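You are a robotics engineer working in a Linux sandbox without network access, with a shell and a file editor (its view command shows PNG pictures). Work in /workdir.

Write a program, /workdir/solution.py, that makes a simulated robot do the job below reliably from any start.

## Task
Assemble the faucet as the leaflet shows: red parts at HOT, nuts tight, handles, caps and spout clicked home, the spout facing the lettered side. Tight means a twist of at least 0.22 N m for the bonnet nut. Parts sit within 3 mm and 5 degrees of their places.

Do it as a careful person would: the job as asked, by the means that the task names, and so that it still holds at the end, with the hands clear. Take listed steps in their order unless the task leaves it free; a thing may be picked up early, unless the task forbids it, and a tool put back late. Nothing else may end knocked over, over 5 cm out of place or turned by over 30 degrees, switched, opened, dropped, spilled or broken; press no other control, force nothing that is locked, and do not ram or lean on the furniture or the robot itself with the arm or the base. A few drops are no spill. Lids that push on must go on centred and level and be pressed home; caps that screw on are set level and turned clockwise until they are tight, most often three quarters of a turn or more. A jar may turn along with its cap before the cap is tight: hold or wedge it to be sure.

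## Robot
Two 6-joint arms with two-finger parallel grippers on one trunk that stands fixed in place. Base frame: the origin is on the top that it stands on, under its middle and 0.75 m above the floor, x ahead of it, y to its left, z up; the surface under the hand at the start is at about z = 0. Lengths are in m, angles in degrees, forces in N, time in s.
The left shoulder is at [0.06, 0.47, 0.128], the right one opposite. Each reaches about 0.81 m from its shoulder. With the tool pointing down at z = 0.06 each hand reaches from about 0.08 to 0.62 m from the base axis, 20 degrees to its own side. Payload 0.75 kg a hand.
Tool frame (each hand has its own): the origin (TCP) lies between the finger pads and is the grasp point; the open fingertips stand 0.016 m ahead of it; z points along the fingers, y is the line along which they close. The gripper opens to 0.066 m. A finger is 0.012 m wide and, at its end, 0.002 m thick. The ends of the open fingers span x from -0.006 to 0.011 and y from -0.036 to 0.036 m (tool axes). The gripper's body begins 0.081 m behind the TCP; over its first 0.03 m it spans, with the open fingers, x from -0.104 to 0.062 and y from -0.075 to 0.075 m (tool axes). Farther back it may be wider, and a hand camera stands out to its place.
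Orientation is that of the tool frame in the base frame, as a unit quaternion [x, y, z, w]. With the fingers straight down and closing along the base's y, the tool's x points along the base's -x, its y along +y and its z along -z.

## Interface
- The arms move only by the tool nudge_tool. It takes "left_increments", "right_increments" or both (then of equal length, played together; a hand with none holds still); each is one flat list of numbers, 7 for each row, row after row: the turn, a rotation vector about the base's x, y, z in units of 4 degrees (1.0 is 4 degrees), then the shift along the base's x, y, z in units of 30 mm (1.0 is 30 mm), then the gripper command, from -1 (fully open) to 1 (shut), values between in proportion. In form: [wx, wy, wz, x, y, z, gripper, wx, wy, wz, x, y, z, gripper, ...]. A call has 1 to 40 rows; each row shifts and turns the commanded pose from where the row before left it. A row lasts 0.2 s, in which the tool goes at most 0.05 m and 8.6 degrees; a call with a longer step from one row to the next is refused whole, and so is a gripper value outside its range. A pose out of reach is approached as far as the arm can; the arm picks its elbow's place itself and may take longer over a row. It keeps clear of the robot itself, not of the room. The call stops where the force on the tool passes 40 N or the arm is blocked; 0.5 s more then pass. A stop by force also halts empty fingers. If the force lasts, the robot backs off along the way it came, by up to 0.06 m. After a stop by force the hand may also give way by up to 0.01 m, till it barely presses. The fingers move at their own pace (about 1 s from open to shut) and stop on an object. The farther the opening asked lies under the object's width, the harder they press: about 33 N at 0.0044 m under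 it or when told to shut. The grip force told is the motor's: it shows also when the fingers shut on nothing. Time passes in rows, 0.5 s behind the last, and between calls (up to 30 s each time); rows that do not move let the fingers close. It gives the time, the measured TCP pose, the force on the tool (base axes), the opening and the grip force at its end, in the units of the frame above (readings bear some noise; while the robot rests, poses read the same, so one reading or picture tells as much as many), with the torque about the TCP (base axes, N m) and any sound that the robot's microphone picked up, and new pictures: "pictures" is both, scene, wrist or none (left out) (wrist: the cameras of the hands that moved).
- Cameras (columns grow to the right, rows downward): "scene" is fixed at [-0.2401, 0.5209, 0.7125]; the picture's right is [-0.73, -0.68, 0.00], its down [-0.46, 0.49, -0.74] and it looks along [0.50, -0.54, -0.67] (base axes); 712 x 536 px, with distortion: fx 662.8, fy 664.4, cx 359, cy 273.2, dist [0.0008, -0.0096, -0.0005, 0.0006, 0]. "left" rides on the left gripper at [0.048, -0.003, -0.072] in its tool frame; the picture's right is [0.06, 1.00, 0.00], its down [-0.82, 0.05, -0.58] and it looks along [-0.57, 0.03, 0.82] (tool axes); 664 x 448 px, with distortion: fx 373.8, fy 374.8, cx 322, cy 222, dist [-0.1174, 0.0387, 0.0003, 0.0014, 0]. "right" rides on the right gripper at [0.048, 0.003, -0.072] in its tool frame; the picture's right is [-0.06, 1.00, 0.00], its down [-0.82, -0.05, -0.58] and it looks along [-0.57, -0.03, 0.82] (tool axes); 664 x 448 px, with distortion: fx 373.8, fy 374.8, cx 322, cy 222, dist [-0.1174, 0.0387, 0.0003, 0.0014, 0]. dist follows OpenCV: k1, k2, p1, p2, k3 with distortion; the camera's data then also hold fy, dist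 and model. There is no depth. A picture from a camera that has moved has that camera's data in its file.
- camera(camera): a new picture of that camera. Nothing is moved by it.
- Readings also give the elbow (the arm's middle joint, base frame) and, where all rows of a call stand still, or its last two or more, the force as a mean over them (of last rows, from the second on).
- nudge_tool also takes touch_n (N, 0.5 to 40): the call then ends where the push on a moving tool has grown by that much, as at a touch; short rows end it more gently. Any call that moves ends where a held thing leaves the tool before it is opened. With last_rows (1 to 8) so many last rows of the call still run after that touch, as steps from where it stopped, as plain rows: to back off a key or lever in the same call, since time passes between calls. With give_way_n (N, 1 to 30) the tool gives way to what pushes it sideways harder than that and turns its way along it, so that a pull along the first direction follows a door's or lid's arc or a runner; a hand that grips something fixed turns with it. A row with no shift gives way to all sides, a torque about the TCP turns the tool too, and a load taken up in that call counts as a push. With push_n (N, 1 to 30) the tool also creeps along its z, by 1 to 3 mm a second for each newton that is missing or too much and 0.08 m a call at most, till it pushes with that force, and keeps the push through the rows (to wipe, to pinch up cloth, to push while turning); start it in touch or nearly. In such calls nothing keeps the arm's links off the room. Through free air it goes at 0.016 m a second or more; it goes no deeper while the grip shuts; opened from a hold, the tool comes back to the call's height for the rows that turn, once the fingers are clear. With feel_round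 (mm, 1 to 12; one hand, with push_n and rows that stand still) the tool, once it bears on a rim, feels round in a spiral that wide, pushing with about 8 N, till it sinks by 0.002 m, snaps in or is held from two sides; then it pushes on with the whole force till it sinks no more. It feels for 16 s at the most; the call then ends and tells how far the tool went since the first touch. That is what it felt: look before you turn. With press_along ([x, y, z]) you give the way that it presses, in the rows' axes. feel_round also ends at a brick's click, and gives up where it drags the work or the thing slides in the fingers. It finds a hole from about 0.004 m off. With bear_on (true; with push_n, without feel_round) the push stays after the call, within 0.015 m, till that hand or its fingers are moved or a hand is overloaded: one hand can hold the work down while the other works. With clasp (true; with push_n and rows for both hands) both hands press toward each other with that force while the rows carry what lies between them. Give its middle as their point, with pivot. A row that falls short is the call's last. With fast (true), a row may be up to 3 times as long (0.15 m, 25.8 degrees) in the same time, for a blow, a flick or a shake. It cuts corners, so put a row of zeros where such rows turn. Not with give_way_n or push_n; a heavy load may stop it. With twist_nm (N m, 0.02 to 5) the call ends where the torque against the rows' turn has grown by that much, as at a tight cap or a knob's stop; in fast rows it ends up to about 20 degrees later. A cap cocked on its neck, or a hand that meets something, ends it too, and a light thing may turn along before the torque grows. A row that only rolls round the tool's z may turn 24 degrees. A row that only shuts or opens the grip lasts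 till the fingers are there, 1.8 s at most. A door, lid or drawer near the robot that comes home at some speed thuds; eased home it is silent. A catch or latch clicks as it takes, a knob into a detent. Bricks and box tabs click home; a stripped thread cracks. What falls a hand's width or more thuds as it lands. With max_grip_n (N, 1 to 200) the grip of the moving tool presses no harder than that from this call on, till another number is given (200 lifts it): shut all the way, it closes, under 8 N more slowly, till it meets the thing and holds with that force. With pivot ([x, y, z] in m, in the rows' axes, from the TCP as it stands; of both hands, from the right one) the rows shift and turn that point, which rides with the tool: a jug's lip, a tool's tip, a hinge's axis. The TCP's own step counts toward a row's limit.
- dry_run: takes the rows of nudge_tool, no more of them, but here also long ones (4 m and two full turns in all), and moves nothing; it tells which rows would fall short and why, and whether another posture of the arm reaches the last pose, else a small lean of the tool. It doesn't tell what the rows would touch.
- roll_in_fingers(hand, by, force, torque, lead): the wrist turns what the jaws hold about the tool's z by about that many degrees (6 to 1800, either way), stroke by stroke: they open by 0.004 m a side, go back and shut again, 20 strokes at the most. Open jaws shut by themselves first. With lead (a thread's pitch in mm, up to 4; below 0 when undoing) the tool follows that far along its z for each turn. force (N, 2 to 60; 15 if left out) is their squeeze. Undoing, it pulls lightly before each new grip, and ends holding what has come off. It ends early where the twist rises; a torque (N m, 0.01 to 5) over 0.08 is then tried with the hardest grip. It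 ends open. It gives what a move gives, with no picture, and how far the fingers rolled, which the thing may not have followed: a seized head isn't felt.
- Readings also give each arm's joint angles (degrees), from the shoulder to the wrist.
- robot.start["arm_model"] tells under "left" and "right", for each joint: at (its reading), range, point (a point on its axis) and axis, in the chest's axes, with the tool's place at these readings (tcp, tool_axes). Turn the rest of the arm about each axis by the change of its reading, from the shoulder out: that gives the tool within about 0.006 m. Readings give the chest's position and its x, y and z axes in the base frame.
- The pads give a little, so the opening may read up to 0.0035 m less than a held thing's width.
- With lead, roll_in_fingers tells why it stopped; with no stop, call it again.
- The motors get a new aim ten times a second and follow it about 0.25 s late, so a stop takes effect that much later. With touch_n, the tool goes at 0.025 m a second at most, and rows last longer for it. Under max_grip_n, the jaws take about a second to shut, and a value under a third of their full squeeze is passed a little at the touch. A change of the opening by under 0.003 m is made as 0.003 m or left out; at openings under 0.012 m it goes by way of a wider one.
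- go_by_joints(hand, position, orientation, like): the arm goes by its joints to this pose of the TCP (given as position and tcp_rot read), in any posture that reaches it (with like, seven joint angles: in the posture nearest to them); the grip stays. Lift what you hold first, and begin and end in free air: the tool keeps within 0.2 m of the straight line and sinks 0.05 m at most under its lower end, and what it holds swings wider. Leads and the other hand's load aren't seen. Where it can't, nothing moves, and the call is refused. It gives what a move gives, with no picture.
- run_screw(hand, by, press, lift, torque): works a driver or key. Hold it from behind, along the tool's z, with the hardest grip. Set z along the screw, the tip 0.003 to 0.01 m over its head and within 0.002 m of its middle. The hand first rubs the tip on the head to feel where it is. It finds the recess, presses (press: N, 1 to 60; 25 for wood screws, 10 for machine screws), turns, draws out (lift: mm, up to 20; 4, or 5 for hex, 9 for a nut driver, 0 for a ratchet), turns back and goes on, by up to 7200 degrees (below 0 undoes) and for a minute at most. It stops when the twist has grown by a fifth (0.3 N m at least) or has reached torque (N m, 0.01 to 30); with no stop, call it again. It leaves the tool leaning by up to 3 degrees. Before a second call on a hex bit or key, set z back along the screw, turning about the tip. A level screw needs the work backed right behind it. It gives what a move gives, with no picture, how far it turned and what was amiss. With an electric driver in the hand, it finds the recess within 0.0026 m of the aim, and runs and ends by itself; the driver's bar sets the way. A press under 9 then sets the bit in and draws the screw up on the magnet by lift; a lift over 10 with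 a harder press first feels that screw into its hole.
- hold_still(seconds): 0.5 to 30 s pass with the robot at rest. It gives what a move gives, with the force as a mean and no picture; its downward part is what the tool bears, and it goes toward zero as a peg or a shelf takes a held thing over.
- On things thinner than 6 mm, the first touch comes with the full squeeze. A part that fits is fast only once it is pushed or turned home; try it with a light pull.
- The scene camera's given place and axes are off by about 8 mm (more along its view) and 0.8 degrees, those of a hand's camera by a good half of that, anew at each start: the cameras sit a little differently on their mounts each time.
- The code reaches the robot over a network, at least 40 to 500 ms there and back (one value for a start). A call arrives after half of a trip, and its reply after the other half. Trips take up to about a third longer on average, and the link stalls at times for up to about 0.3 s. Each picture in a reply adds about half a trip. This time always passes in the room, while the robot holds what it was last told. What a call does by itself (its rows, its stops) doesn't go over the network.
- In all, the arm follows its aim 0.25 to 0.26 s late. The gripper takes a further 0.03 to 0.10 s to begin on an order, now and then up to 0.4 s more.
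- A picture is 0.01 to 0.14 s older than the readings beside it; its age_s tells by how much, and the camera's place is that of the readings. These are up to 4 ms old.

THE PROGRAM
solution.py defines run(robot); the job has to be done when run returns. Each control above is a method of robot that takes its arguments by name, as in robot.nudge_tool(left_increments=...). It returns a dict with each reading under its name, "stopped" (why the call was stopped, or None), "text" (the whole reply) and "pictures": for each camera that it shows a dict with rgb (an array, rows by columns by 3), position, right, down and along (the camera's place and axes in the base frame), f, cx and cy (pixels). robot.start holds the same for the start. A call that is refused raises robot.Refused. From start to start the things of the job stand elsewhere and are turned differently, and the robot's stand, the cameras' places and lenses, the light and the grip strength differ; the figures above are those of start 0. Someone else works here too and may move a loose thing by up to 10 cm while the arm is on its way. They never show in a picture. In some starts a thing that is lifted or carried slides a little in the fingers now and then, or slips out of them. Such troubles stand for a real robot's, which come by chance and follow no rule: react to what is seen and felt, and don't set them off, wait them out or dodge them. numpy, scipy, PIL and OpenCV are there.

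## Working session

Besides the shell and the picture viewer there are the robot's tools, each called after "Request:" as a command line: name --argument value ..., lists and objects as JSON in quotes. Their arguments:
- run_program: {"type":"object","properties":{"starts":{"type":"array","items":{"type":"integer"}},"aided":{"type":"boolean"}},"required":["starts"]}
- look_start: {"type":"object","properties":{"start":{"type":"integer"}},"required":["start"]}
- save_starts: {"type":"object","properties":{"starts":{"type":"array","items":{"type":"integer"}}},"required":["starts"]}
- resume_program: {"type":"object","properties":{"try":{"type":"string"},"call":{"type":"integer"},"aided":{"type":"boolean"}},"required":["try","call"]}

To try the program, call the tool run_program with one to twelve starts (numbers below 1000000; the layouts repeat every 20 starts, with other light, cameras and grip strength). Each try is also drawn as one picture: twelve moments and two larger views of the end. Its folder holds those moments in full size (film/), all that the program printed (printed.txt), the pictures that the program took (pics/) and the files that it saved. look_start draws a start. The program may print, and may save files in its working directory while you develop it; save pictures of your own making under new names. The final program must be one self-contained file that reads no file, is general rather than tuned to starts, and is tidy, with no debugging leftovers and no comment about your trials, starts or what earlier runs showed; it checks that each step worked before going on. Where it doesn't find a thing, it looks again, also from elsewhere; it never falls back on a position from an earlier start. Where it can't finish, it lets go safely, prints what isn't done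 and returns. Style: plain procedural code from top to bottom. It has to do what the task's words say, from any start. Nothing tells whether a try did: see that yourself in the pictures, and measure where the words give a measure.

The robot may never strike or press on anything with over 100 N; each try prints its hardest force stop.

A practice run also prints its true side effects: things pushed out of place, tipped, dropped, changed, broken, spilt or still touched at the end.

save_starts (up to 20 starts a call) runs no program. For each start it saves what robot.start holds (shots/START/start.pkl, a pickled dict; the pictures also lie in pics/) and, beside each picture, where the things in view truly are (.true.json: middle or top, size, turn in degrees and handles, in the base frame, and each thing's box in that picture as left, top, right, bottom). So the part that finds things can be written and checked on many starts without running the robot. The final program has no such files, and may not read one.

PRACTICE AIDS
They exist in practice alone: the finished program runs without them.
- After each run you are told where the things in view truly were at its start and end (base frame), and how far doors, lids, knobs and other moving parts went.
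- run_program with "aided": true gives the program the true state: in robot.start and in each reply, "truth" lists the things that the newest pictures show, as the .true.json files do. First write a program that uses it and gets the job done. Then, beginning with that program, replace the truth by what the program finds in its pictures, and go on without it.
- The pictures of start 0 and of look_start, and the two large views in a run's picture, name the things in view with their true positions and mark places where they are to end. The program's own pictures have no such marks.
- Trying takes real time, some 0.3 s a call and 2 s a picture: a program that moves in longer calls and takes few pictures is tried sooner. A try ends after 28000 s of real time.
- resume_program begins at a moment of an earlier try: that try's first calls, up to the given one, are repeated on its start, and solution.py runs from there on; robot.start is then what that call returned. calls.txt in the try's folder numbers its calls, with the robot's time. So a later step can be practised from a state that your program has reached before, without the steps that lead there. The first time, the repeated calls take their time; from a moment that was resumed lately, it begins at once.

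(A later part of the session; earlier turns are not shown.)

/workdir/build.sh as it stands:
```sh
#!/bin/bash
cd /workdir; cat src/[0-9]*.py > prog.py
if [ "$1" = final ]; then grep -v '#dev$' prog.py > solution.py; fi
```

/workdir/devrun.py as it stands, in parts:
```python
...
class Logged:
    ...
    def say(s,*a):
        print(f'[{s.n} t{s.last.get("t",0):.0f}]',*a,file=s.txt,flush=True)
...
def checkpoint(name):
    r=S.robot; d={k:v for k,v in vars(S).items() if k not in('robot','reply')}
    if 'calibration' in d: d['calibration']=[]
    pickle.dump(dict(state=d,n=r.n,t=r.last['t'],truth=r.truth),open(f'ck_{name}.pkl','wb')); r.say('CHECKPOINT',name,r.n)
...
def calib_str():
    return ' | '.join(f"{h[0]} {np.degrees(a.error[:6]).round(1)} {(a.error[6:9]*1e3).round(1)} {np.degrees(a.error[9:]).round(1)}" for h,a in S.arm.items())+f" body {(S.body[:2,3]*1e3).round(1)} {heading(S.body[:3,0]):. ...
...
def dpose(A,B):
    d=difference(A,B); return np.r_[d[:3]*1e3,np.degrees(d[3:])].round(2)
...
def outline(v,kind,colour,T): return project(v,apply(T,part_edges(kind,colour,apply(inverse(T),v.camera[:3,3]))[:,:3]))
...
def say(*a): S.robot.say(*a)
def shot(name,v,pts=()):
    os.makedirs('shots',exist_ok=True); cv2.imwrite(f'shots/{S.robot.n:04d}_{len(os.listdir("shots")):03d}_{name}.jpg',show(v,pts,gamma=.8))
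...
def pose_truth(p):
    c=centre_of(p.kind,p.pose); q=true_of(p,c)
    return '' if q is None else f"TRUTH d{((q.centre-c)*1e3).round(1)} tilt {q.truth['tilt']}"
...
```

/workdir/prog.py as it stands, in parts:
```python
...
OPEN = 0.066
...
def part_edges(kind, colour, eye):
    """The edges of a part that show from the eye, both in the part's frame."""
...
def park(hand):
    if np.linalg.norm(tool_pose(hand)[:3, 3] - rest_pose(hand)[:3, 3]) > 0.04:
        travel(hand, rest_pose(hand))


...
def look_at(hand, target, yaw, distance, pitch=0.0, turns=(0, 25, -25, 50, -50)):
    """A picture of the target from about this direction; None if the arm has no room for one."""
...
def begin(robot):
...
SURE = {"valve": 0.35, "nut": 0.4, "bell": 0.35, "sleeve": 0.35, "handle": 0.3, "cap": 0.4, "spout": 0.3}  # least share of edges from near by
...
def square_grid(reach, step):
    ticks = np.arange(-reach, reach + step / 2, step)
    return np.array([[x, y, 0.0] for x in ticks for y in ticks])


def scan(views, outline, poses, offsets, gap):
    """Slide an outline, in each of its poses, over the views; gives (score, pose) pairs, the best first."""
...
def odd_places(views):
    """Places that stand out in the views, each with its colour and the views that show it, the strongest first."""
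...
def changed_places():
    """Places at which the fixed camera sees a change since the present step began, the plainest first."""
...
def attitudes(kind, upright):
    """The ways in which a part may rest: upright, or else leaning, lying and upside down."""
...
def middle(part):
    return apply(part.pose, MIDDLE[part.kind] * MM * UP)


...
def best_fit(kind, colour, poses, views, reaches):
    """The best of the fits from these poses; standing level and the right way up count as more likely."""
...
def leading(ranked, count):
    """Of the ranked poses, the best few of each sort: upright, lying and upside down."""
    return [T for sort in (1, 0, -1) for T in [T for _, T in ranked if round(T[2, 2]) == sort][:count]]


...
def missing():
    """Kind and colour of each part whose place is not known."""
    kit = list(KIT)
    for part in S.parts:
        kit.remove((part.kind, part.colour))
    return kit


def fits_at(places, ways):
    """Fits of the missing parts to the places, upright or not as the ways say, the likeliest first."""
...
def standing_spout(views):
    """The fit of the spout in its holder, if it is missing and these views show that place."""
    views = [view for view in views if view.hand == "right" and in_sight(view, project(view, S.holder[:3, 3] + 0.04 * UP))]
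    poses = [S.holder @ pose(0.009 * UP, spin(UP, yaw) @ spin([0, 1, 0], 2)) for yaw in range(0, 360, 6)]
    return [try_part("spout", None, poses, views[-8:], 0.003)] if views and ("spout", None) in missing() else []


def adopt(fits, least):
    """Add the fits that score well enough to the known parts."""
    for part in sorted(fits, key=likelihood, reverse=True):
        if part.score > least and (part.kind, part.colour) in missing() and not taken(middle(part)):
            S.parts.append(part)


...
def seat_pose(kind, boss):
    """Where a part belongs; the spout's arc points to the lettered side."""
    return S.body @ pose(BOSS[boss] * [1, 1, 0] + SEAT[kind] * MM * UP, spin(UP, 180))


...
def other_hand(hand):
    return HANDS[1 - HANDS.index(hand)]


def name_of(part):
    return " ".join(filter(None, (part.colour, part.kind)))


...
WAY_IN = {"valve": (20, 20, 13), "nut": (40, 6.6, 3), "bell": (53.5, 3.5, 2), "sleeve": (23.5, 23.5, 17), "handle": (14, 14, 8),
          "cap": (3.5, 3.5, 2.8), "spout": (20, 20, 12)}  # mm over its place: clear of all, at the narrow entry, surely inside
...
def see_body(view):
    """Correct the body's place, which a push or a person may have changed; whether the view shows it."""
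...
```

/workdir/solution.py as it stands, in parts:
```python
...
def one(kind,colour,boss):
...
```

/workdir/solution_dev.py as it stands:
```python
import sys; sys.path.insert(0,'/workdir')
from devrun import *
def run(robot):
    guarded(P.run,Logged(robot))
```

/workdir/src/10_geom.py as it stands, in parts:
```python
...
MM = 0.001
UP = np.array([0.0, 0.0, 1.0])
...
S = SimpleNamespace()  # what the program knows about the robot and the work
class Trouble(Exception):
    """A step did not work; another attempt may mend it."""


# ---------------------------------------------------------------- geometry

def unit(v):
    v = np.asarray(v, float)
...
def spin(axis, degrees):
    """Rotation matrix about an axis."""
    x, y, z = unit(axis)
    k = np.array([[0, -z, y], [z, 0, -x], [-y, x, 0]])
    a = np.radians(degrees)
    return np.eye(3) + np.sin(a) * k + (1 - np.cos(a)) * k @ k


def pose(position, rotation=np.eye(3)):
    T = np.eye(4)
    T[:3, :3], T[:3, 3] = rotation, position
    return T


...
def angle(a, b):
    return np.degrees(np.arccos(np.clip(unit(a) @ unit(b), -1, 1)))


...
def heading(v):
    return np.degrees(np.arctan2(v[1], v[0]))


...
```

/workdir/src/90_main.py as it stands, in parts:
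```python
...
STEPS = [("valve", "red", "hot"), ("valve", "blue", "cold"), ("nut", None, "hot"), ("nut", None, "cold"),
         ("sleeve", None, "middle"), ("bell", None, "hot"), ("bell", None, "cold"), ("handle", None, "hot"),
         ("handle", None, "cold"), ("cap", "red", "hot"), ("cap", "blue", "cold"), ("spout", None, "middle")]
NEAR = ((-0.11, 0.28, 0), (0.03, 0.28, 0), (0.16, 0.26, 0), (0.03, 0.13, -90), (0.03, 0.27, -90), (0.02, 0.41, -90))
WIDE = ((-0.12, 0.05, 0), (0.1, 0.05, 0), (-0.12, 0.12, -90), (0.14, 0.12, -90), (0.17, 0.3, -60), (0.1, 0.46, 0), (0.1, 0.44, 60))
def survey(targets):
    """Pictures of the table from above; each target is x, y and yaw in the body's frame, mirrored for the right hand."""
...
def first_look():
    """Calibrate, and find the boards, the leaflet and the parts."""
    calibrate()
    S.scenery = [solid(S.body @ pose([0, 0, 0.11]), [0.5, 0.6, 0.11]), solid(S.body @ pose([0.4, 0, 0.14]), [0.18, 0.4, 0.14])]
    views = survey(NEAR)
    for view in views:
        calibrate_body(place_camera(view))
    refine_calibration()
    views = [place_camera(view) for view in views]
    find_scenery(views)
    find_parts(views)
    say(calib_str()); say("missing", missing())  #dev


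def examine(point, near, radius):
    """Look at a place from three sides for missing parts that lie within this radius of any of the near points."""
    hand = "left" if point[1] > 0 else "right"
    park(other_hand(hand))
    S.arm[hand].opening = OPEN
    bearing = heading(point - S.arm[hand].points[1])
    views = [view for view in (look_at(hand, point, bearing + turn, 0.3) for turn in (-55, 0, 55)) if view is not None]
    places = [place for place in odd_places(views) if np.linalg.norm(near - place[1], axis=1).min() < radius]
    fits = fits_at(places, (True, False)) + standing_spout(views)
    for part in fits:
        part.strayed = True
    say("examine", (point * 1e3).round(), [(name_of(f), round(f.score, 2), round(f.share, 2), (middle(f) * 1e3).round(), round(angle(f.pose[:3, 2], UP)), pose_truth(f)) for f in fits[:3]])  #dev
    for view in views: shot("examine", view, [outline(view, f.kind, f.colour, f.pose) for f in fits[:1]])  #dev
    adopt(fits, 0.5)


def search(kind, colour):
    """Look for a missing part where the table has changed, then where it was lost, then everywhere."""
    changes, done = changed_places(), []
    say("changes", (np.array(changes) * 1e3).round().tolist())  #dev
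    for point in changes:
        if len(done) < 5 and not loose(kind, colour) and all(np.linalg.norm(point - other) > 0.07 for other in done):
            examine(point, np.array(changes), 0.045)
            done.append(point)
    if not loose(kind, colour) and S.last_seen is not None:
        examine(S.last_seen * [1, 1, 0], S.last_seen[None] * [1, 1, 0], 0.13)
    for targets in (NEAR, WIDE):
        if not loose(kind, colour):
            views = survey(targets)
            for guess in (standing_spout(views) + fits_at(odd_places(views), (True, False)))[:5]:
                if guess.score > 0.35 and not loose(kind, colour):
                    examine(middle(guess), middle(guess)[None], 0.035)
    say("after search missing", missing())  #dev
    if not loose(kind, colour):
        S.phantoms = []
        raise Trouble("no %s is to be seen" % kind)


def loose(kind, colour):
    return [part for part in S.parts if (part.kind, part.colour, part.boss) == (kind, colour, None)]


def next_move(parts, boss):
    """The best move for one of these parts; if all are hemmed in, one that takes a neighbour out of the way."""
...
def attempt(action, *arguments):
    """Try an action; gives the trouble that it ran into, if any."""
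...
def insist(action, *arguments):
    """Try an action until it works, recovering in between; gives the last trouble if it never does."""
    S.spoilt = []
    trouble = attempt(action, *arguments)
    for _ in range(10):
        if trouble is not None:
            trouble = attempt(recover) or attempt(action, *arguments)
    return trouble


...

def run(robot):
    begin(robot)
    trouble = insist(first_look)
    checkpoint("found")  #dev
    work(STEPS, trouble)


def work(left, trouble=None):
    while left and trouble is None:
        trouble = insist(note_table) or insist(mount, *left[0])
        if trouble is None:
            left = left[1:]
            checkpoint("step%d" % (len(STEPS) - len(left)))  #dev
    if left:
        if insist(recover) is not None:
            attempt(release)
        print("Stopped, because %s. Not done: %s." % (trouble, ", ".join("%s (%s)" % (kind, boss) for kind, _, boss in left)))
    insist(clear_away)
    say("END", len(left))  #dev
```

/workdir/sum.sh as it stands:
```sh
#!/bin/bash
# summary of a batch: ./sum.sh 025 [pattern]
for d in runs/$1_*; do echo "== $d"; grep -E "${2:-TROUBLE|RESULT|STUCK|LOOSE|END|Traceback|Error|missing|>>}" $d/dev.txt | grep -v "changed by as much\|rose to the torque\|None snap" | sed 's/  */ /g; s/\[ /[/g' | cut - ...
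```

```bash
cd /workdir && mkdir -p bak/c9 && cp src/*.py bak/c9/ && python3 - <<'E'
import re
p='src/90_main.py'; s=open(p).read()
a=s.index('def examine('); b=s.index('def loose(')
s=s[:a]+'''def look_round(point):
    """Pictures of a place from three sides."""
    hand = "left" if point[1] > 0 else "right"
    park(other_hand(hand))
    S.arm[hand].opening = OPEN
    bearing = heading(point - S.arm[hand].points[1])
    return [view for view in (look_at(hand, point, bearing + turn, 0.3) for turn in (-55, 0, 55)) if view is not None]


def examine(point, near, radius):
    """Look at a place for missing parts that lie within this radius of any of the near points."""
    views = look_round(point)
    places = [place for place in odd_places(views) if np.linalg.norm(near - place[1], axis=1).min() < radius]
    fits = fits_at(places, (True, False)) + standing_spout(views)
    for part in fits:
        part.strayed = True
    say("examine", (point * 1e3).round(), [(name_of(f), round(f.score, 2), round(f.share, 2), (middle(f) * 1e3).round(), round(angle(f.pose[:3, 2], UP)), pose_truth(f)) for f in fits[:3]])  #dev
    for view in views: shot("examine", view, [outline(view, f.kind, f.colour, f.pose) for f in fits[:1]])  #dev
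    adopt(fits, 0.5)


def examine_boss(kind, colour, boss):
    """Look whether a falling part has caught on its boss."""
    home = seat_pose(kind, boss)
    views = look_round(home[:3, 3] + 0.02 * UP)
    if views and any(see_body(view) for view in views):
        rolls = [spin(UP, yaw) for yaw in range(0, 360, 10)] if kind == "spout" else attitudes(kind, True)
        poses = [seat_pose(kind, boss) @ pose(height * MM * UP, R) for height in range(0, int(WAY_IN[kind][0]) + 5, 4) for R in rolls]
        ranked = scan(views, lambda eye: part_edges(kind, colour, eye), poses, square_grid(0.009, 0.003), 2)
        part = best_fit(kind, colour, leading(ranked, 5), views, (8, 6, 4, 3, 3, 2))
        say("on boss", name_of(part), round(part.share, 2), dpose(home, part.pose), pose_truth(part))  #dev
        for view in views: shot("boss", view, [outline(view, kind, colour, part.pose)])  #dev
        S.parts += [part] * bool(part.share > SURE[kind])


def search_near(kind, colour, boss):
    """Look for lost parts where the table has changed, round the place where one was last seen, and on the boss."""
    changes, done, last = changed_places(), [], S.last_seen * [1, 1, 0]
    say("changes", (np.array(changes) * 1e3).round().tolist())  #dev
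    for point in changes:
        if len(done) < 5 and missing() and all(np.linalg.norm(point - other) > 0.07 for other in done):
            examine(point, np.array(changes), 0.045)
            done.append(point)
    if missing():
        examine(last, last[None], 0.13)
    if (kind, colour) in missing() and np.linalg.norm((seat_pose(kind, boss)[:3, 3] - last)[:2]) < 0.07:
        examine_boss(kind, colour, boss)
    S.last_seen = None


def search_far():
    """Look over the whole table for the missing parts, and closely at whatever may be one."""
    for targets in (NEAR, WIDE):
        if missing():
            views = survey(targets)
            for guess in sorted(fits_at(odd_places(views), (True, False)) + standing_spout(views), key=likelihood)[:-6:-1]:
                if guess.score > 0.35 and (guess.kind, guess.colour) in missing():
                    examine(middle(guess), middle(guess)[None], 0.035)
    say("after search missing", missing())  #dev


def locate(kind, colour, boss):
    """The loose parts of this kind; what has gone astray is looked for first."""
    if S.last_seen is not None:
        search_near(kind, colour, boss)
    for _ in range(3):
        if not loose(kind, colour):
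            search_far()
        if loose(kind, colour):
            return loose(kind, colour)
        S.phantoms = []
    raise Hopeless("no %s is to be seen" % kind)


'''+s[b:]
s=s.replace('''        if not loose(kind, colour):
            search(kind, colour)
        move = next_move(loose(kind, colour), boss)
''','''        move = next_move(locate(kind, colour, boss), boss)
''')
s=s.replace('''    say(calib_str()); say("missing", missing())  #dev
''','''    say(calib_str()); say("missing", missing())  #dev
    search_far()
''')
s=s.replace('''        if trouble is not None:
            trouble = attempt(recover) or attempt(action, *arguments)
''','''        if trouble is not None and not isinstance(trouble, Hopeless):
            trouble = attempt(recover) or attempt(action, *arguments)
''')
a=s.index('def run(robot)')
s=s[:a]+'''def run(robot):
    begin(robot)
    trouble, left = insist(first_look), STEPS
    checkpoint("found")  #dev
    work(left, trouble)  #dev
def work(left, trouble=None):  #dev
'''+s[s.index('    while left and trouble is None'):]
open(p,'w').write(s)
p='src/10_geom.py'; s=open(p).read()
s=s.replace('''may mend it."""
''','''may mend it."""


class Hopeless(Trouble):
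    """A step did not work, and another attempt would not help."""
''')
s='''"""Assemble the faucet.

The arms first calibrate themselves and their cameras on the faucet body and find the parts by their outlines.
Then each part is fetched, turned over or passed to the other hand by way of the table if need be, seated,
tightened or clicked home, and checked with a camera, in the order of the leaflet.
"""

'''+s
open(p,'w').write(s)
E
./build.sh; cp solution_dev.py solution.py; python3 -c "import prog" ; tail -25 src/90_main.py; L='[0,5,11,13,17]' timeout 500 python3 - < tmp/plan2.py 2>&1 | tail -30; cat tmp/plan2.py
```

```text
def clear_away():
    """Leave both hands empty, open and well away from the work."""
    for hand in HANDS:
        S.arm[hand].opening = OPEN if S.arm[hand].held is None else 0.0
        park(hand)


def run(robot):
    begin(robot)
    trouble, left = insist(first_look), STEPS
    checkpoint("found")  #dev
    work(left, trouble)  #dev
def work(left, trouble=None):  #dev
    while left and trouble is None:
        trouble = insist(note_table) or insist(mount, *left[0])
        if trouble is None:
            left = left[1:]
            checkpoint("step%d" % (len(STEPS) - len(left)))  #dev
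    if left:
        if insist(recover) is not None:
            attempt(release)
        print("Stopped, because %s. Not done: %s." % (trouble, ", ".join("%s (%s)" % (kind, boss) for kind, _, boss in left)))
    insist(clear_away)
    say("END", len(left))  #dev
Traceback (most recent call last):
  File "<stdin>", line 5, in <module>
FileNotFoundError: [Errno 2] No such file or directory: 'tmp/state0.pkl'
from offline import *
import os
JOBS=[('valve','red','hot'),('valve','blue','cold'),('nut',None,'hot'),('nut',None,'cold'),('sleeve',None,'middle'),('bell',None,'hot'),('bell',None,'cold'),('handle',None,'hot'),('handle',None,'cold'),('cap','red','hot'),('cap','blue','cold'),('spout',None,'middle')]
for s in eval(os.environ['L']):
    vars(S).update(pickle.load(open(f'tmp/state{s}.pkl','rb'))); S.spoilt=[]; S.phantoms=[]; t0=time.time(); line=''
    for k,c,b in JOBS:
        p=[p for p in S.parts if p.kind==k and p.colour==c and p.boss is None][0]; line+=f' | {k[:2]}{b[0].upper()}'
        for _ in range(4):
            m=plan(p,b)
            if m is None: line+=' NONE'; break
            T=p.pose@m.grasp; line+=f' {m.hand[0]}{m.cost:.0f}/t{angle(T[:3,2],-UP):.0f}'
            if m.stop is None: line+=f'/{angle(m.grasp[:3,2],-UP):.0f}'+(f' z{apply(m.grasp,PINCH)[2]*1e3:.0f} y{heading(np.cross(m.grasp[:3,1],UP)):.0f}' if k=='spout' else ''); break
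            p.pose=m.stop; line+=f'>({p.pose[0,3]*100:.0f},{p.pose[1,3]*100:.0f}{"" if p.pose[2,2]>.9 else "L"})'
        p.pose=seat_pose(k,b); p.boss=b
    print(s,f'{time.time()-t0:.0f}s',S.body[:2,3],line,flush=True)
```

```bash
cd /workdir && ls tmp/state*; (L="$(ls tmp/state*.pkl | sed 's/[^0-9]//g' | sort -n | awk 'NR%2==0' | tr '\n' ',')" timeout 550 python3 - < tmp/plan2.py > tmp/p1.txt 2>&1 &) ; L="$(ls tmp/state*.pkl | sed 's/[^0-9]//g' | sort -n | awk 'NR%2==1' | tr '\n' ',')" timeout 550 python3 - < tmp/plan2.py > tmp/p2.txt 2>&1; sleep 15; cat tmp/p1.txt tmp/p2.txt | cut -c1-420
```

```text
tmp/state1.pkl
tmp/state10.pkl
tmp/state11.pkl
tmp/state14.pkl
tmp/state15.pkl
tmp/state16.pkl
tmp/state19.pkl
tmp/state2.pkl
tmp/state3.pkl
tmp/state4.pkl
tmp/state5.pkl
tmp/state6.pkl
tmp/state7.pkl
tmp/state8.pkl
tmp/state9.pkl
2 9s [ 0.31 -0.07]  | vaH l4/t15/15 | vaC l11/t20>(20,-4) r2/t5/5 | nuH l2/t15/15 | nuC l10/t5>(20,0) r1/t5/5 | slM r3/t12/5 | beH l3/t15/15 | beC l10/t15>(18,0) r2/t10/10 | haH r8/t20/20 | haC r0/t0/0 | caH r8/t15/25 | caC r1/t0/0 | spM r14/t7/5 z125 y0
4 8s [ 0.32 -0.07]  | vaH l4/t15/15 | vaC l11/t10>(20,-1) r3/t5/5 | nuH l2/t10/10 | nuC l9/t10>(18,0) r1/t10/10 | slM r4/t4/15 | beH l2/t15/15 | beC l10/t10>(18,0) r2/t10/10 | haH r8/t20/20 | haC r2/t10/10 | caH r9/t25/25 | caC r3/t14/15 | spM r15/t8/5 z125 y0
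6 19s [0.32 0.03]  | vaH l2/t0/0 | vaC l11/t30/30 | nuH l0/t0/0 | nuC l9/t10>(19,1) r1/t10/10 | slM r7/t22/25 | beH l0/t0/0 | beC l9/t10>(19,1) r2/t10/10 | haH r9/t5>(22,-1) l1/t10/10 | haC r1/t15/15 | caH r42/t40>(17,-17L) r21/t40>(15,10) l2/t10/10 | caC r3/t15/15 | spM r28/t40>(32,3) l14/t30/30 z70 y60
8 10s [ 0.32 -0.07]  | vaH l5/t14/15 | vaC l11/t15>(22,-1) r3/t5/5 | nuH l2/t15/15 | nuC l9/t10>(19,0) r1/t10/10 | slM r4/t2/15 | beH l3/t15/15 | beC l10/t10>(19,0) r2/t10/10 | haH r9/t20/20 | haC r0/t0/0 | caH r9/t25/25 | caC r3/t26/10 | spM r15/t7/5 z125 y0
10 13s [ 0.31 -0.07]  | vaH l4/t16/15 | vaC l28/t17>(42,49L) l18/t40>(17,-6) r3/t5/5 | nuH l2/t15/15 | nuC l12/t15>(19,0) r1/t5/5 | slM r3/t5/5 | beH l2/t15/15 | beC l9/t15>(18,0) r1/t10/10 | haH r10/t20/20 | haC r0/t0/0 | caH r9/t25/25 | caC r1/t0/0 | spM r15/t8/5 z125 y0
14 9s [ 0.31 -0.07]  | vaH l4/t15/15 | vaC l16/t8>(20,-6) r2/t0/0 | nuH l2/t15/15 | nuC l9/t10>(19,0) r1/t10/10 | slM r2/t5/5 | beH l3/t15/15 | beC l10/t10>(19,-1) r1/t10/10 | haH r8/t20/20 | haC r1/t5/5 | caH r9/t25/25 | caC r1/t0/0 | spM r14/t8/5 z125 y0
16 6s [ 0.28 -0.11]  | vaH l5/t20/20 | vaC l11/t15>(19,-2) r3/t5/5 | nuH l3/t15/15 | nuC r9/t15/15 | slM r3/t13/10 | beH l4/t20/20 | beC r8/t32/25 | haH r4/t20/20 | haC r0/t0/0 | caH r6/t20/20 | caC r1/t0/0 | spM r8/t8/5 z125 y0
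1 10s [ 0.31 -0.07]  | vaH l4/t15/15 | vaC r26/t33>(15,-10) r3/t5/5 | nuH l2/t15/15 | nuC l9/t10>(19,0) r1/t5/5 | slM r3/t4/0 | beH l2/t15/15 | beC l10/t10>(18,2) r2/t10/10 | haH r8/t20/20 | haC r0/t0/0 | caH r9/t25/25 | caC r1/t0/0 | spM r14/t8/5 z125 y0
3 26s [ 0.31 -0.07]  | vaH l27/t8>(40,31L) l19/t45>(41,32) l4/t15/15 | vaC l11/t10>(20,0) r3/t10/10 | nuH l2/t15/15 | nuC l9/t10>(18,0) r1/t10/10 | slM r2/t5/5 | beH l3/t15/15 | beC l9/t15>(18,0) r2/t10/10 | haH r8/t20/20 | haC r0/t6/0 | caH r38/t30>(43,-42L) r21/t45>(17,4) l5/t20/20 | caC r35/t35>(43,-42L) r18/t55>(33,-34) r1/t0/0 | spM r14/t8/5 z125 y0
5 5s [ 0.28 -0.11]  | vaH l6/t20/20 | vaC r10/t25/25 | nuH l2/t8/20 | nuC l10/t0>(20,5) r3/t10/10 | slM r1/t0/0 | beH l3/t7/20 | beC l11/t15>(16,0) r3/t15/15 | haH r3/t20/20 | haC r0/t5/5 | caH r7/t20/20 | caC r1/t0/0 | spM r8/t8/5 z125 y0
7 11s [0.31 0.03]  | vaH l2/t0/0 | vaC l11/t30/30 | nuH l0/t0/0 | nuC l9/t5>(19,0) r1/t10/10 | slM r8/t16/25 | beH l1/t0/0 | beC l9/t30/30 | haH r9/t10>(20,0) l1/t10/10 | haC r1/t10/10 | caH r10/t10>(19,0) l2/t10/10 | caC r3/t10/10 | spM r27/t29/30 z70 y-75
9 19s [ 0.31 -0.07]  | vaH l4/t15/15 | vaC l10/t15>(20,-2) r3/t5/5 | nuH l2/t15/15 | nuC l9/t10>(18,0) r1/t10/10 | slM r2/t5/5 | beH l3/t15/15 | beC l9/t6>(18,0) r1/t10/10 | haH r9/t20/20 | haC r0/t0/0 | caH r9/t25/25 | caC r44/t40>(15,-18L) r27/t0>(15,-10L) r20/t40>(15,-10) r2/t5/5 | spM r14/t8/5 z125 y0
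11 7s [ 0.3  -0.12]  | vaH l19/t11>(16,-7) r5/t15/15 | vaC l11/t10>(19,0) r3/t10/10 | nuH l4/t20/20 | nuC l9/t10>(18,-1) r1/t10/10 | slM r6/t17/25 | beH r4/t20/20 | beC r10/t30/30 | haH r7/t15/15 | haC r1/t0/0 | caH r5/t20/20 | caC r1/t0/0 | spM r9/t8/5 z125 y0
15 6s [ 0.27 -0.12]  | vaH l6/t20/20 | vaC l19/t16>(38,-4) r5/t15/15 | nuH l3/t20/20 | nuC l12/t0>(23,8) r5/t20/20 | slM r1/t0/0 | beH l3/t5/20 | beC l12/t10>(16,0) r3/t15/15 | haH r2/t15/15 | haC r0/t0/0 | caH r7/t25/25 | caC r1/t0/0 | spM r7/t8/5 z125 y0
19 19s [0.31 0.03]  | vaH l2/t0/0 | vaC l11/t10>(20,-1) r3/t10/10 | nuH l0/t0/0 | nuC l10/t10>(18,0) r2/t10/10 | slM r7/t25/25 | beH l0/t0/0 | beC l7/t16/30 | haH r8/t15>(20,4) l0/t5/5 | haC r2/t10/10 | caH r35/t30>(41,-32L) r19/t45>(17,6) l2/t10/10 | caC r3/t10/10 | spM r29/t40>(31,3) l16/t30/30 z70 y45
```

Request:
run_program --starts '[43,46,50,31,59,47]' --aided true

```text
start 43: the program ran to its end; ended at 2434 s after 1270 calls; force stops 0; side effects: none; picture: runs/029_start43/film.png
truly, at the start (base frame, m): faucet body middle [0.31, -0.07, 0.04], turned -90.0 degrees; hot valve middle [0.503, 0.258, 0.01], turned -85.0 degrees; bell cover middle [0.284, 0.311, 0.026], turned 87.0 degrees; cold valve middle [0.282, 0.113, 0.035], turned 105.0 degrees; bell cover middle [0.433, 0.12, 0.026], turned -78.0 degrees; spout sleeve middle [0.299, -0.475, 0.02], turned -70.0 degrees; bonnet nut middle [0.346, 0.12, 0.016], turned 141.0 degrees; cross handle middle [0.335, -0.302, 0.021], turned 116.0 degrees; hot index cap middle [0.198, -0.341, 0.007], turned -135.0 degrees; bonnet nut middle [0.332, 0.235, 0.016], turned -85.0 degrees; cross handle middle [0.353, -0.408, 0.021], turned 2.0 degrees; cold index cap middle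 [0.196, -0.246, 0.007], turned -136.0 degrees; gooseneck spout middle [0.447, -0.333, 0.104], turned 0.0 degrees; faucet valve board middle [0.332, 0.23, 0.004], turned -85.0 degrees; faucet leaflet middle [0.625, -0.048, 0.133], turned -92.0 degrees; faucet trim board middle [0.358, -0.358, 0.015], turned -90.0 degrees
truly, at the end (base frame, m): faucet body middle [0.308, -0.071, 0.04], turned -91.0 degrees; bell cover middle [0.307, -0.172, 0.074], turned -80.0 degrees; cold valve middle [0.306, -0.172, 0.083], turned -44.0 degrees; bell cover middle [0.31, 0.031, 0.074], turned -44.0 degrees; spout sleeve middle [0.308, -0.071, 0.068], turned 72.0 degrees; cross handle middle [0.31, 0.031, 0.109], turned 87.0 degrees; hot index cap middle [0.31, 0.031, 0.125], turned -106.0 degrees; cross handle middle [0.306, -0.173, 0.109], turned 87.0 degrees; cold index cap middle [0.306, -0.173, 0.125], turned -51.0 degrees; gooseneck spout middle [0.262, -0.07, 0.155], turned -92.0 degrees; faucet trim board middle [0.357, -0.358, 0.015], turned -90.0 degrees; faucet valve board middle [0.332, 0.23, 0.004], turned -85.0 degrees; checked towel middle [0.641, 0.404, 0.019], its own corners [[0.602, 0.506, 0.001], [0.549, 0.411, 0.001], [0.719, 0.351, 0.01], [0.722, 0.385, 0.001]], 22% lying open

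start 46: the program ran to its end; ended at 1601 s after 931 calls; force stops 0; side effects: none; picture: runs/029_start46/film.png
truly, at the start (base frame, m): faucet body middle [0.321, 0.036, 0.04], turned -89.0 degrees; hot valve middle [0.329, 0.414, 0.035], turned 99.0 degrees; bell cover middle [0.439, 0.446, 0.026], turned -114.0 degrees; cold valve middle [0.416, 0.331, 0.035], turned -164.0 degrees; bell cover middle [0.245, 0.389, 0.026], turned -49.0 degrees; spout sleeve middle [0.289, -0.39, 0.02], turned 112.0 degrees; bonnet nut middle [0.309, 0.236, 0.016], turned 91.0 degrees; cross handle middle [0.356, -0.216, 0.021], turned -93.0 degrees; hot index cap middle [0.196, -0.225, 0.007], turned -20.0 degrees; bonnet nut middle [0.333, 0.291, 0.016], turned 83.0 degrees; cross handle middle [0.352, -0.311, 0.021], turned -93.0 degrees; cold index cap middle [0.284, -0.206, 0.015], turned 131.0 degrees; gooseneck spout middle [0.444, -0.266, 0.104], turned -3.0 degrees; faucet valve board middle [0.344, 0.33, 0.004], turned -88.0 degrees; faucet trim board middle [0.353, -0.286, 0.015], turned -93.0 degrees; faucet leaflet middle [0.601, 0.031, 0.133], turned -90.0 degrees
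truly, at the end (base frame, m): faucet body middle [0.315, 0.021, 0.04], turned -93.0 degrees; bell cover middle [0.32, 0.122, 0.074], turned 154.0 degrees; cold valve middle [0.31, -0.08, 0.083], turned -168.0 degrees; bell cover middle [0.31, -0.081, 0.074], turned -131.0 degrees; spout sleeve middle [0.315, 0.022, 0.068], turned -160.0 degrees; cross handle middle [0.31, -0.08, 0.109], turned -93.0 degrees; hot index cap middle [0.32, 0.123, 0.125], turned 109.0 degrees; cross handle middle [0.32, 0.123, 0.109], turned 88.0 degrees; cold index cap middle [0.31, -0.08, 0.125], turned 153.0 degrees; gooseneck spout middle [0.269, 0.024, 0.155], turned -93.0 degrees; faucet valve board middle [0.344, 0.33, 0.004], turned -88.0 degrees; faucet trim board middle [0.352, -0.286, 0.015], turned -93.0 degrees; checked towel middle [0.641, 0.504, 0.019], its own corners [[0.602, 0.606, 0.001], [0.549, 0.511, 0.001], [0.719, 0.451, 0.01], [0.722, 0.485, 0.001]], 22% lying open

start 50: the program ran to its end; ended at 1665 s after 933 calls; force stops 0; side effects: none; picture: runs/029_start50/film.png
truly, at the start (base frame, m): faucet body middle [0.31, -0.07, 0.04], turned -90.0 degrees; hot valve middle [0.389, 0.213, 0.035], turned -128.0 degrees; bell cover middle [0.29, 0.121, 0.026], turned -79.0 degrees; cold valve middle [0.52, 0.193, 0.01], turned 94.0 degrees; bell cover middle [0.394, 0.301, 0.026], turned 49.0 degrees; spout sleeve middle [0.244, -0.452, 0.02], turned -140.0 degrees; bonnet nut middle [0.355, 0.109, 0.016], turned 76.0 degrees; cross handle middle [0.373, -0.283, 0.021], turned -5.0 degrees; hot index cap middle [0.269, -0.379, 0.015], turned -88.0 degrees; bonnet nut middle [0.29, 0.212, 0.016], turned 105.0 degrees; cross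 handle middle [0.348, -0.472, 0.021], turned 7.0 degrees; cold index cap middle [0.222, -0.281, 0.015], turned 28.0 degrees; gooseneck spout middle [0.439, -0.328, 0.104], turned 2.0 degrees; faucet valve board middle [0.342, 0.208, 0.004], turned -89.0 degrees; faucet leaflet middle [0.602, -0.161, 0.133], turned -89.0 degrees; faucet trim board middle [0.35, -0.356, 0.015], turned -88.0 degrees
truly, at the end (base frame, m): faucet body middle [0.308, -0.072, 0.04], turned -91.0 degrees; bell cover middle [0.31, 0.03, 0.074], turned -110.0 degrees; bell cover middle [0.305, -0.173, 0.074], turned -96.0 degrees; spout sleeve middle [0.308, -0.072, 0.068], turned -19.0 degrees; cross handle middle [0.306, -0.173, 0.109], turned -93.0 degrees; hot index cap middle [0.311, 0.03, 0.126], turned -16.0 degrees; cross handle middle [0.311, 0.03, 0.109], turned 88.0 degrees; cold index cap middle [0.306, -0.173, 0.125], turned -3.0 degrees; gooseneck spout middle [0.262, -0.071, 0.155], turned -91.0 degrees; faucet trim board middle [0.35, -0.356, 0.015], turned -88.0 degrees; faucet valve board middle [0.342, 0.208, 0.004], turned -89.0 degrees; faucet leaflet middle [0.602, -0.161, 0.133], turned -89.0 degrees; checked towel middle [0.641, 0.404, 0.019], its own corners [[0.602, 0.506, 0.001], [0.548, 0.411, 0.001], [0.719, 0.351, 0.01], [0.722, 0.385, 0.001]], 22% lying open

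start 31: the program ran to its end; ended at 1739 s after 957 calls; force stops 0; side effects: none; picture: runs/029_start31/film.png
truly, at the start (base frame, m): faucet body middle [0.31, -0.12, 0.04], turned -90.0 degrees; hot valve middle [0.338, 0.035, 0.028], turned -156.0 degrees; bell cover middle [0.408, 0.073, 0.026], turned 83.0 degrees; cold valve middle [0.238, 0.243, 0.035], turned 144.0 degrees; bell cover middle [0.239, 0.074, 0.026], turned -145.0 degrees; spout sleeve middle [0.205, -0.528, 0.017], turned 176.0 degrees; bonnet nut middle [0.313, 0.105, 0.016], turned -8.0 degrees; cross handle middle [0.366, -0.36, 0.021], turned 89.0 degrees; hot index cap middle [0.3, -0.416, 0.015], turned 179.0 degrees; bonnet nut middle [0.342, 0.244, 0.016], turned 153.0 degrees; cross handle middle [0.358, -0.483, 0.021], turned -77.0 degrees; cold index cap middle [0.225, -0.335, 0.015], turned 135.0 degrees; gooseneck spout middle [0.435, -0.385, 0.104], turned 0.0 degrees; faucet valve board middle [0.338, 0.174, 0.004], turned -87.0 degrees; faucet leaflet middle [0.614, -0.048, 0.133], turned -91.0 degrees; faucet trim board middle [0.345, -0.41, 0.015], turned -90.0 degrees
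truly, at the end (base frame, m): faucet body middle [0.31, -0.127, 0.04], turned -91.0 degrees; bell cover middle [0.308, -0.229, 0.074], turned 113.0 degrees; bell cover middle [0.311, -0.027, 0.074], turned -131.0 degrees; spout sleeve middle [0.309, -0.128, 0.068], turned 143.0 degrees; cross handle middle [0.307, -0.229, 0.109], turned 0.0 degrees; hot index cap middle [0.312, -0.026, 0.125], turned 175.0 degrees; bonnet nut middle [0.307, -0.229, 0.073], turned -61.0 degrees; cross handle middle [0.312, -0.026, 0.109], turned -2.0 degrees; cold index cap middle [0.307, -0.229, 0.125], turned 122.0 degrees; gooseneck spout middle [0.263, -0.127, 0.155], turned -90.0 degrees; faucet trim board middle [0.343, -0.41, 0.015], turned -90.0 degrees; faucet valve board middle [0.338, 0.174, 0.004], turned -87.0 degrees; checked towel middle [0.641, 0.354, 0.019], its own corners [[0.602, 0.456, 0.001], [0.548, 0.361, 0.001], [0.719, 0.301, 0.01], [0.722, 0.335, 0.001]], 22% lying open

start 59: the program ran to its end; ended at 3174 s after 1893 calls; force stops 0; side effects: none; picture: runs/029_start59/film.png
truly, at the start (base frame, m): faucet body middle [0.31, 0.03, 0.04], turned -90.0 degrees; hot valve middle [0.444, 0.344, 0.035], turned 85.0 degrees; bell cover middle [0.4, 0.25, 0.026], turned -120.0 degrees; cold valve middle [0.227, 0.335, 0.035], turned 100.0 degrees; bell cover middle [0.487, 0.287, 0.023], turned 82.0 degrees; spout sleeve middle [0.407, -0.37, 0.02], turned 37.0 degrees; bonnet nut middle [0.315, 0.219, 0.016], turned 139.0 degrees; cross handle middle [0.346, -0.196, 0.021], turned -90.0 degrees; hot index cap middle [0.185, -0.264, 0.007], turned 100.0 degrees; bonnet nut middle [0.341, 0.41, 0.016], turned 164.0 degrees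; cross handle middle [0.346, -0.291, 0.021], turned -90.0 degrees; cold index cap middle [0.225, -0.159, 0.015], turned 139.0 degrees; gooseneck spout middle [0.436, -0.241, 0.104], turned 0.0 degrees; faucet valve board middle [0.345, 0.32, 0.004], turned -90.0 degrees; faucet trim board middle [0.346, -0.266, 0.015], turned -90.0 degrees
truly, at the end (base frame, m): faucet body middle [0.308, 0.03, 0.04], turned -90.0 degrees; bell cover middle [0.307, 0.132, 0.074], turned -170.0 degrees; bell cover middle [0.308, -0.071, 0.074], turned 16.0 degrees; spout sleeve middle [0.308, 0.03, 0.068], turned 32.0 degrees; cross handle middle [0.307, 0.132, 0.109], turned 0.0 degrees; hot index cap middle [0.307, 0.132, 0.125], turned -90.0 degrees; cross handle middle [0.308, -0.071, 0.109], turned -90.0 degrees; cold index cap middle [0.308, -0.071, 0.125], turned 115.0 degrees; gooseneck spout middle [0.262, 0.03, 0.155], turned -90.0 degrees; faucet valve board middle [0.345, 0.32, 0.004], turned -90.0 degrees; faucet trim board middle [0.345, -0.267, 0.015], turned -90.0 degrees
Stopped, because the spout cannot be checked. Not done: spout (middle).

start 47: the program ran to its end; ended at 2368 s after 1477 calls; force stops 0; side effects: none; picture: runs/029_start47/film.png
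truly, at the start (base frame, m): faucet body middle [0.31, 0.03, 0.04], turned -90.0 degrees; hot valve middle [0.254, 0.346, 0.035], turned 33.0 degrees; bell cover middle [0.432, 0.217, 0.026], turned -159.0 degrees; cold valve middle [0.406, 0.287, 0.035], turned -41.0 degrees; bell cover middle [0.339, 0.432, 0.026], turned -82.0 degrees; bonnet nut middle [0.352, 0.292, 0.016], turned 126.0 degrees; cross handle middle [0.33, -0.19, 0.021], turned 77.0 degrees; hot index cap middle [0.269, -0.232, 0.015], turned 101.0 degrees; bonnet nut middle [0.354, 0.359, 0.016], turned -113.0 degrees; cross handle middle [0.338, -0.292, 0.021], turned -90.0 degrees; cold index cap middle [0.209, -0.161, 0.015], turned 90.0 degrees; gooseneck spout middle [0.427, -0.242, 0.104], turned 0.0 degrees; faucet valve board middle [0.334, 0.341, 0.004], turned -104.0 degrees; faucet trim board middle [0.338, -0.267, 0.015], turned -90.0 degrees; faucet leaflet middle [0.616, 0.129, 0.133], turned -92.0 degrees
truly, at the end (base frame, m): faucet body middle [0.31, 0.03, 0.04], turned -90.0 degrees; bell cover middle [0.31, -0.071, 0.074], turned 125.0 degrees; cold valve middle [0.31, -0.071, 0.083], turned -104.0 degrees; bell cover middle [0.31, 0.131, 0.074], turned -170.0 degrees; spout sleeve middle [0.31, 0.03, 0.068], turned -168.0 degrees; cross handle middle [0.31, 0.131, 0.109], turned -180.0 degrees; hot index cap middle [0.31, 0.131, 0.125], turned -145.0 degrees; cross handle middle [0.31, -0.072, 0.109], turned 91.0 degrees; cold index cap middle [0.31, -0.072, 0.125], turned 48.0 degrees; gooseneck spout middle [0.264, 0.028, 0.155], turned -87.0 degrees; faucet valve board middle [0.334, 0.341, 0.004], turned -104.0 degrees; faucet trim board middle [0.336, -0.268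, 0.015], turned -90.0 degrees; faucet leaflet middle [0.616, 0.129, 0.133], turned -92.0 degrees; salt mill middle [0.69, -0.5, 0.09], turned -90.0 degrees
```

```bash
cd /workdir && ./sum.sh 029 "TROUBLE|STUCK|LOOSE|END|Traceback|Error|missing|>>|CREEP" 150 | cut -c1-150 | awk '{k=$0; sub(/^\[[^]]*\]/,"",k); if(k!=p) print; p=k}' | head -150
```

```text
== runs/029_start31
[52 t111] missing []
[52 t111] after search missing []
[292 t739] >> roll_in_fingers the grip shut on nothing None
[467 t1130] STUCK (0, 0) 24.8
[478 t1140] STUCK (1.5, 0) 24.6
[550 t1222] STUCK (0, 0) 5.7
[566 t1236] STUCK (1.5, 0) 5.5
[619 t1310] STUCK (0, 0) 5.5
[637 t1326] STUCK (1.5, 0) 5.3
[686 t1390] held 0.54 LOOSE [1.16 -0.1 0.23 -0.17 -3.09 -1.7 ] [19, 20, 21, 20, 13] F[2. 4.3 -0.6] M[-0.06 0.05 0.01] w19.5 g33.0 TRUTH d[-1.3 -0.2 -0
[735 t1462] held 0.62 LOOSE [-0.6 -0.18 3.56 0.48 1.09 2.36] [26, 26, 27, -2, 10] F[1.8 0.3 0.8] M[-0.04 0.08 0.03] w19.2 g32.9 TRUTH d[-0.7 0.4 3.6] 
[957 t1738] END 0
== runs/029_start43
[55 t135] missing []
[55 t135] after search missing []
[125 t282] STUCK (0, 0) 17.6
[133 t291] STUCK (1.5, 0) 17.7
[175 t351] >> nudge_tool stopped in row 3 (left hand): the held thing left the tool; the commanded pose is now the None
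[175 t351] TROUBLE the blue valve slipped out of the fingers check_grip < send < play < glide < take < fetch
[484 t1142] >> nudge_tool stopped in row 1 (right hand): the held thing left the tool; the commanded pose is now the None
[484 t1142] TROUBLE the sleeve slipped out of the fingers check_grip < send < stay < look < take < fetch
[504 t1188] held 0.53 LOOSE [1.2 0.15 -1.02 -0.48 1.35 -0.66] [14, 4, -9, 6, 16] F[0.5 0.7 0.9] M[-0.07 0. 0.02] w41.2 g28.3 TRUTH d[1.2 1.9 -1.3] til
[523 t1210] STUCK (0, 0) 24.1
[537 t1225] STUCK (1.5, 0) 23.2
[591 t1302] CREEP MET [0.66 -0.13 25.57 -1.54 -0.82 0.53] F[1.8 -2.2 -0.8] M[0.04 0.02 0.02] w47.3 g27.7
[604 t1317] CREEP MET [0.39 -0.91 25.38 -0.94 -0.39 -0.04] F[0.9 -2. -1.6] M[0.01 0.03 0.03] w47.3 g27.4
[618 t1334] CREEP MET [0.46 -2.6 27.13 -1.24 -0.59 0.05] F[-1. 0.3 -1.9] M[-0.04 -0.01 0.05] w47.3 g28.0
[619 t1336] TROUBLE the bell does not go onto its place seat < mount < attempt
[669 t1418] STUCK (0, 0) 7.0
[682 t1434] STUCK (1.5, 0) 7.0
[688 t1440] STUCK (-1.5, 0) 6.2
[695 t1448] STUCK (0, 1.5) 7.0
[708 t1462] STUCK (0, -1.5) 6.8
[722 t1479] CREEP MET [0.86 -1.8 25.46 -1.79 -0.89 0.14] F[2.3 -2.6 -0.6] M[0.11 0.03 -0.03] w47.6 g27.7
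[746 t1507] STUCK (1.5, -1.5) 6.0
[780 t1563] held 0.55 LOOSE [-0.65 -0.04 3.52 0.08 0.66 -0.42] [9, 18, 17, 1, 16] F[-0.2 -1.2 1.2] M[0.08 0.01 -0.04] w47.3 g27.8 TRUTH d[-0.4 -0.2 -0
[808 t1617] CREEP MET [-1.65 1.89 26.19 1.04 -0.96 -0.18] F[-0.2 0.5 -2.5] M[-0.02 -0.08 0.01] w47.6 g27.5
[879 t1720] STUCK (0, 0) 12.1
[895 t1737] STUCK (1.5, 0) 12.8
[936 t1799] held 0.55 LOOSE [-1.07 0.08 4.95 -0.04 6.74 -1.9 ] [5, 13, -1, 17, 1] F[0.3 1.5 -2.9] M[0. -0.1 0. ] w19.4 g27.7 TRUTH d[-1. 1.4 1.4] tilt
[994 t1894] TROUBLE the red cap does not sit right in the fingers see_held < put_down < fetch < mount < attempt
[1101 t2135] STUCK (0, 0) 3.0
[1110 t2145] STUCK (1.5, 0) 4.7
[1148 t2203] held 0.76 LOOSE [-0.41 0.17 -2.04 0.19 -1.03 0.27] [16, 8, 12, 16, 8] F[-0.7 0.2 -3. ] M[0.02 -0.09 -0.04] w20.0 g28.2 TRUTH d[0.6 1.1 -3
[1270 t2434] END 0
== runs/029_start46
[55 t110] missing []
[55 t110] after search missing []
[310 t568] STUCK (0, 0) 4.2
[317 t573] STUCK (1.5, 0) 8.2
[366 t710] >> roll_in_fingers the grip shut on nothing None
[560 t1088] STUCK (0, 0) 4.4
[575 t1099] STUCK (1.5, 0) 6.3
[931 t1601] END 0
== runs/029_start47
[55 t125] missing []
[55 t125] after search missing []
[370 t905] held 0.62 LOOSE [0.55 0.11 -3.21 0.06 -5.71 -0.02] [8, 9, 13, 3, 4] F[-0.4 -0.1 -3. ] M[0.06 -0.1 0.01] w40.4 g33.1 TRUTH d[1.2 0.6 0.6] ti
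[370 t905] TROUBLE the right arm cannot place the sleeve as it holds it best_turn < hover < seat < mount < attempt
[388 t943] TROUBLE the sleeve is not where it was refit < approach < fetch < mount < attempt
[424 t1006] STUCK (0, 0) 23.6
[435 t1017] STUCK (1.5, 0) 23.9
[503 t1105] STUCK (0, 0) 5.6
[521 t1123] STUCK (1.5, 0) 5.6
[580 t1208] STUCK (0, 0) 5.2
[596 t1225] STUCK (1.5, 0) 5.4
[705 t1395] held 0.6 LOOSE [-2.46 0.1 3.3 0.08 0.77 -0.75] [21, 24, 26, 24, 22] F[-1. -0.4 -2.6] M[0.07 -0.09 0.07] w19.3 g32.8 TRUTH d[-1.3 2.3 2.2] 
[727 t1421] STUCK (0, 0) 10.8
[744 t1438] STUCK (1.5, 0) 9.2
[760 t1454] STUCK (-1.5, 0) 10.8
[778 t1472] STUCK (0, 1.5) 11.0
[795 t1488] STUCK (0, -1.5) 10.9
[818 t1511] STUCK (0, 0) 10.9
[833 t1526] STUCK (3, 0) 8.8
[852 t1545] STUCK (-3, 0) 11.0
[867 t1559] STUCK (0, 0) 10.8
[884 t1576] STUCK (1.5, 1.5) 11.0
[900 t1592] STUCK (-1.5, -1.5) 11.0
[924 t1616] STUCK (1.5, -1.5) 10.8
[941 t1633] STUCK (-1.5, 1.5) 10.9
[956 t1648] STUCK (0, 3) 11.1
[974 t1666] STUCK (0, -3) 10.9
[989 t1680] STUCK (0, 0) 11.2
[992 t1683] TROUBLE the handle does not go onto its place seat < mount < attempt
[1018 t1737] held 0.46 LOOSE [-1.48 0.13 5.21 -0.2 0.13 -0.63] [5, -4, 7, 5, -4] F[0. 0.7 -3.6] M[0.07 -0.06 0.02] w19.3 g33.4 TRUTH d[-1.3 -2.7 2.5] 
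[1043 t1776] STUCK (0, 0) 10.5
[1056 t1789] STUCK (1.5, 0) 10.5
[1073 t1806] STUCK (-1.5, 0) 10.5
[1089 t1822] STUCK (0, 1.5) 10.5
[1107 t1840] STUCK (0, -1.5) 10.5
[1134 t1877] STUCK (0, 0) 10.7
[1257 t2067] STUCK (0, 0) 3.1
[1265 t2074] STUCK (1.5, 0) 3.3
[1278 t2087] STUCK (-1.5, 0) 3.3
[1293 t2102] STUCK (0, 1.5) 3.2
[1308 t2117] STUCK (0, -1.5) 4.3
[1329 t2138] STUCK (0, 0) 3.3
[1341 t2150] STUCK (3, 0) 4.3
[1357 t2166] STUCK (-3, 0) 4.3
[1383 t2205] TROUBLE the right arm has no free way travel < approach < fetch < mount < attempt
[1477 t2368] END 0
== runs/029_start50
[55 t121] missing []
[55 t121] after search missing []
[182 t340] STUCK (0, 0) 19.6
[195 t352] STUCK (1.5, 0) 19.9
[268 t441] STUCK (0, 0) 4.5
[482 t1019] held 0.66 LOOSE [2.56 0.08 -2.52 -0.07 5.66 -0.02] [10, 26, -3, 11, -10] F[1. -0.2 -1.5] M[-0.02 -0.05 0.04] w40.8 g32.4 TRUTH d[1.3 0.9 -
[500 t1042] STUCK (0, 0) 24.8
[508 t1050] STUCK (1.5, 0) 24.0
[565 t1124] CREEP MET [0.4 -5.12 26.87 -2.48 -0.96 -0.26] F[-1. 1.6 -2.2] M[-0.07 -0.05 0.01] w47.4 g32.7
[591 t1151] STUCK (0, 0) 5.2
[603 t1163] STUCK (3, 0) 5.5
[760 t1401] held 0.5 LOOSE [4.07 -0.6 1.2 0.74 0.91 0.1 ] [-7, 14, -31, 13, -21] F[-0.6 0.6 -2.1] M[0.05 -0.08 0.01] w19.8 g32.7 TRUTH d[-2.6 -1.6 4.6
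[763 t1416] held 0.61 LOOSE [1.53 -0.04 -1.63 0.07 -11.68 -2.36] [3, -11, 19, 23, 19] F[0.3 -0.1 0.1] M[-0.1 0.05 -0.01] w19.8 g32.6 TRUTH d[-1.1 0.4 
[837 t1512] >> nudge_tool None pop
[933 t1664] END 0
== runs/029_start59
[55 t118] missing []
[55 t118] after search missing []
[525 t1034] STUCK (0, 0) 5.6
[541 t1048] STUCK (1.5, 0) 5.7
[598 t1122] STUCK (0, 0) 7.7
[613 t1137] STUCK (1.5, 0) 6.3
[622 t1145] STUCK (-1.5, 0) 5.0
[636 t1158] STUCK (0, 1.5) 6.4
[651 t1172] STUCK (0, -1.5) 6.4
[699 t1248] held 0.42 LOOSE [-0.33 0.03 4.13 -0.02 11.8 1.19] [0, -4, -9, -1, 2] F[-0.3 0.2 -2.5] M[0.06 -0.04 0.01] w19.3 g32.3 TRUTH d[3.1 -0. 2.2] 
[719 t1287] held 0.51 LOOSE [-0.41 0.04 3.91 -0.61 -4.3 -0.81] [4, 15, 4, -3, 15] F[-1.1 0.4 -3. ] M[-0.05 -0.05 0.02] w19.3 g32.9 TRUTH d[0.1 1.3 2.8
[742 t1311] STUCK (0, 0) 9.9
[761 t1328] STUCK (1.5, 0) 9.5
[777 t1342] STUCK (-1.5, 0) 11.4
[791 t1355] STUCK (0, 1.5) 11.2
[840 t1412] >> nudge_tool stopped in row 3 (right hand): the held thing left the tool; the commanded pose is now the None
[840 t1412] TROUBLE the handle slipped out of the fingers check_grip < send < play < glide < take < fetch
[871 t1486] held 0.52 LOOSE [1.13 0.05 0.44 -0.13 -1.96 -0.72] [4, -14, 19, -1, 7] F[-0.2 -0.3 -2.5] M[0.05 -0.08 0. ] w19.3 g33.0 TRUTH d[4.5 0.6 -0.
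[979 t1673] STUCK (0, 0) 7.1
[983 t1676] STUCK (1.5, 0) 7.2
[1065 t1794] held 0.69 LOOSE [-0.8 0.06 6.64 -0.01 -1.16 0.46] [12, 16, 7, 4, 17] F[0.4 0.8 -0.4] M[-0.02 0.08 -0.03] w16.1 g33.3 TRUTH d[-1.6 -0.3 1.
[1084 t1813] STUCK (0, 0) 16.5
[1114 t1850] TROUBLE the left arm has no free way travel < approach < fetch < mount < attempt
[1157 t1924] STUCK (0, 0) 17.1
[1175 t1940] STUCK (1.5, 0) 17.3
[1193 t1956] STUCK (-1.5, 0) 17.5
[1210 t1971] STUCK (0, 1.5) 17.3
[1228 t1987] STUCK (0, -1.5) 17.4
[1233 t1992] held 0.37 LOOSE [3.41 -0.15 0.16 0.28 7.94 -0.16] [-3, -6, -9, -3, -13] F[-1.4 2. -3.4] M[-0.03 0. 0. ] w16.1 g33.3 TRUTH d[4.9 -2.5 -0.4
[1261 t2035] STUCK (0, 0) 16.5
[1278 t2051] STUCK (3, 0) 16.6
```

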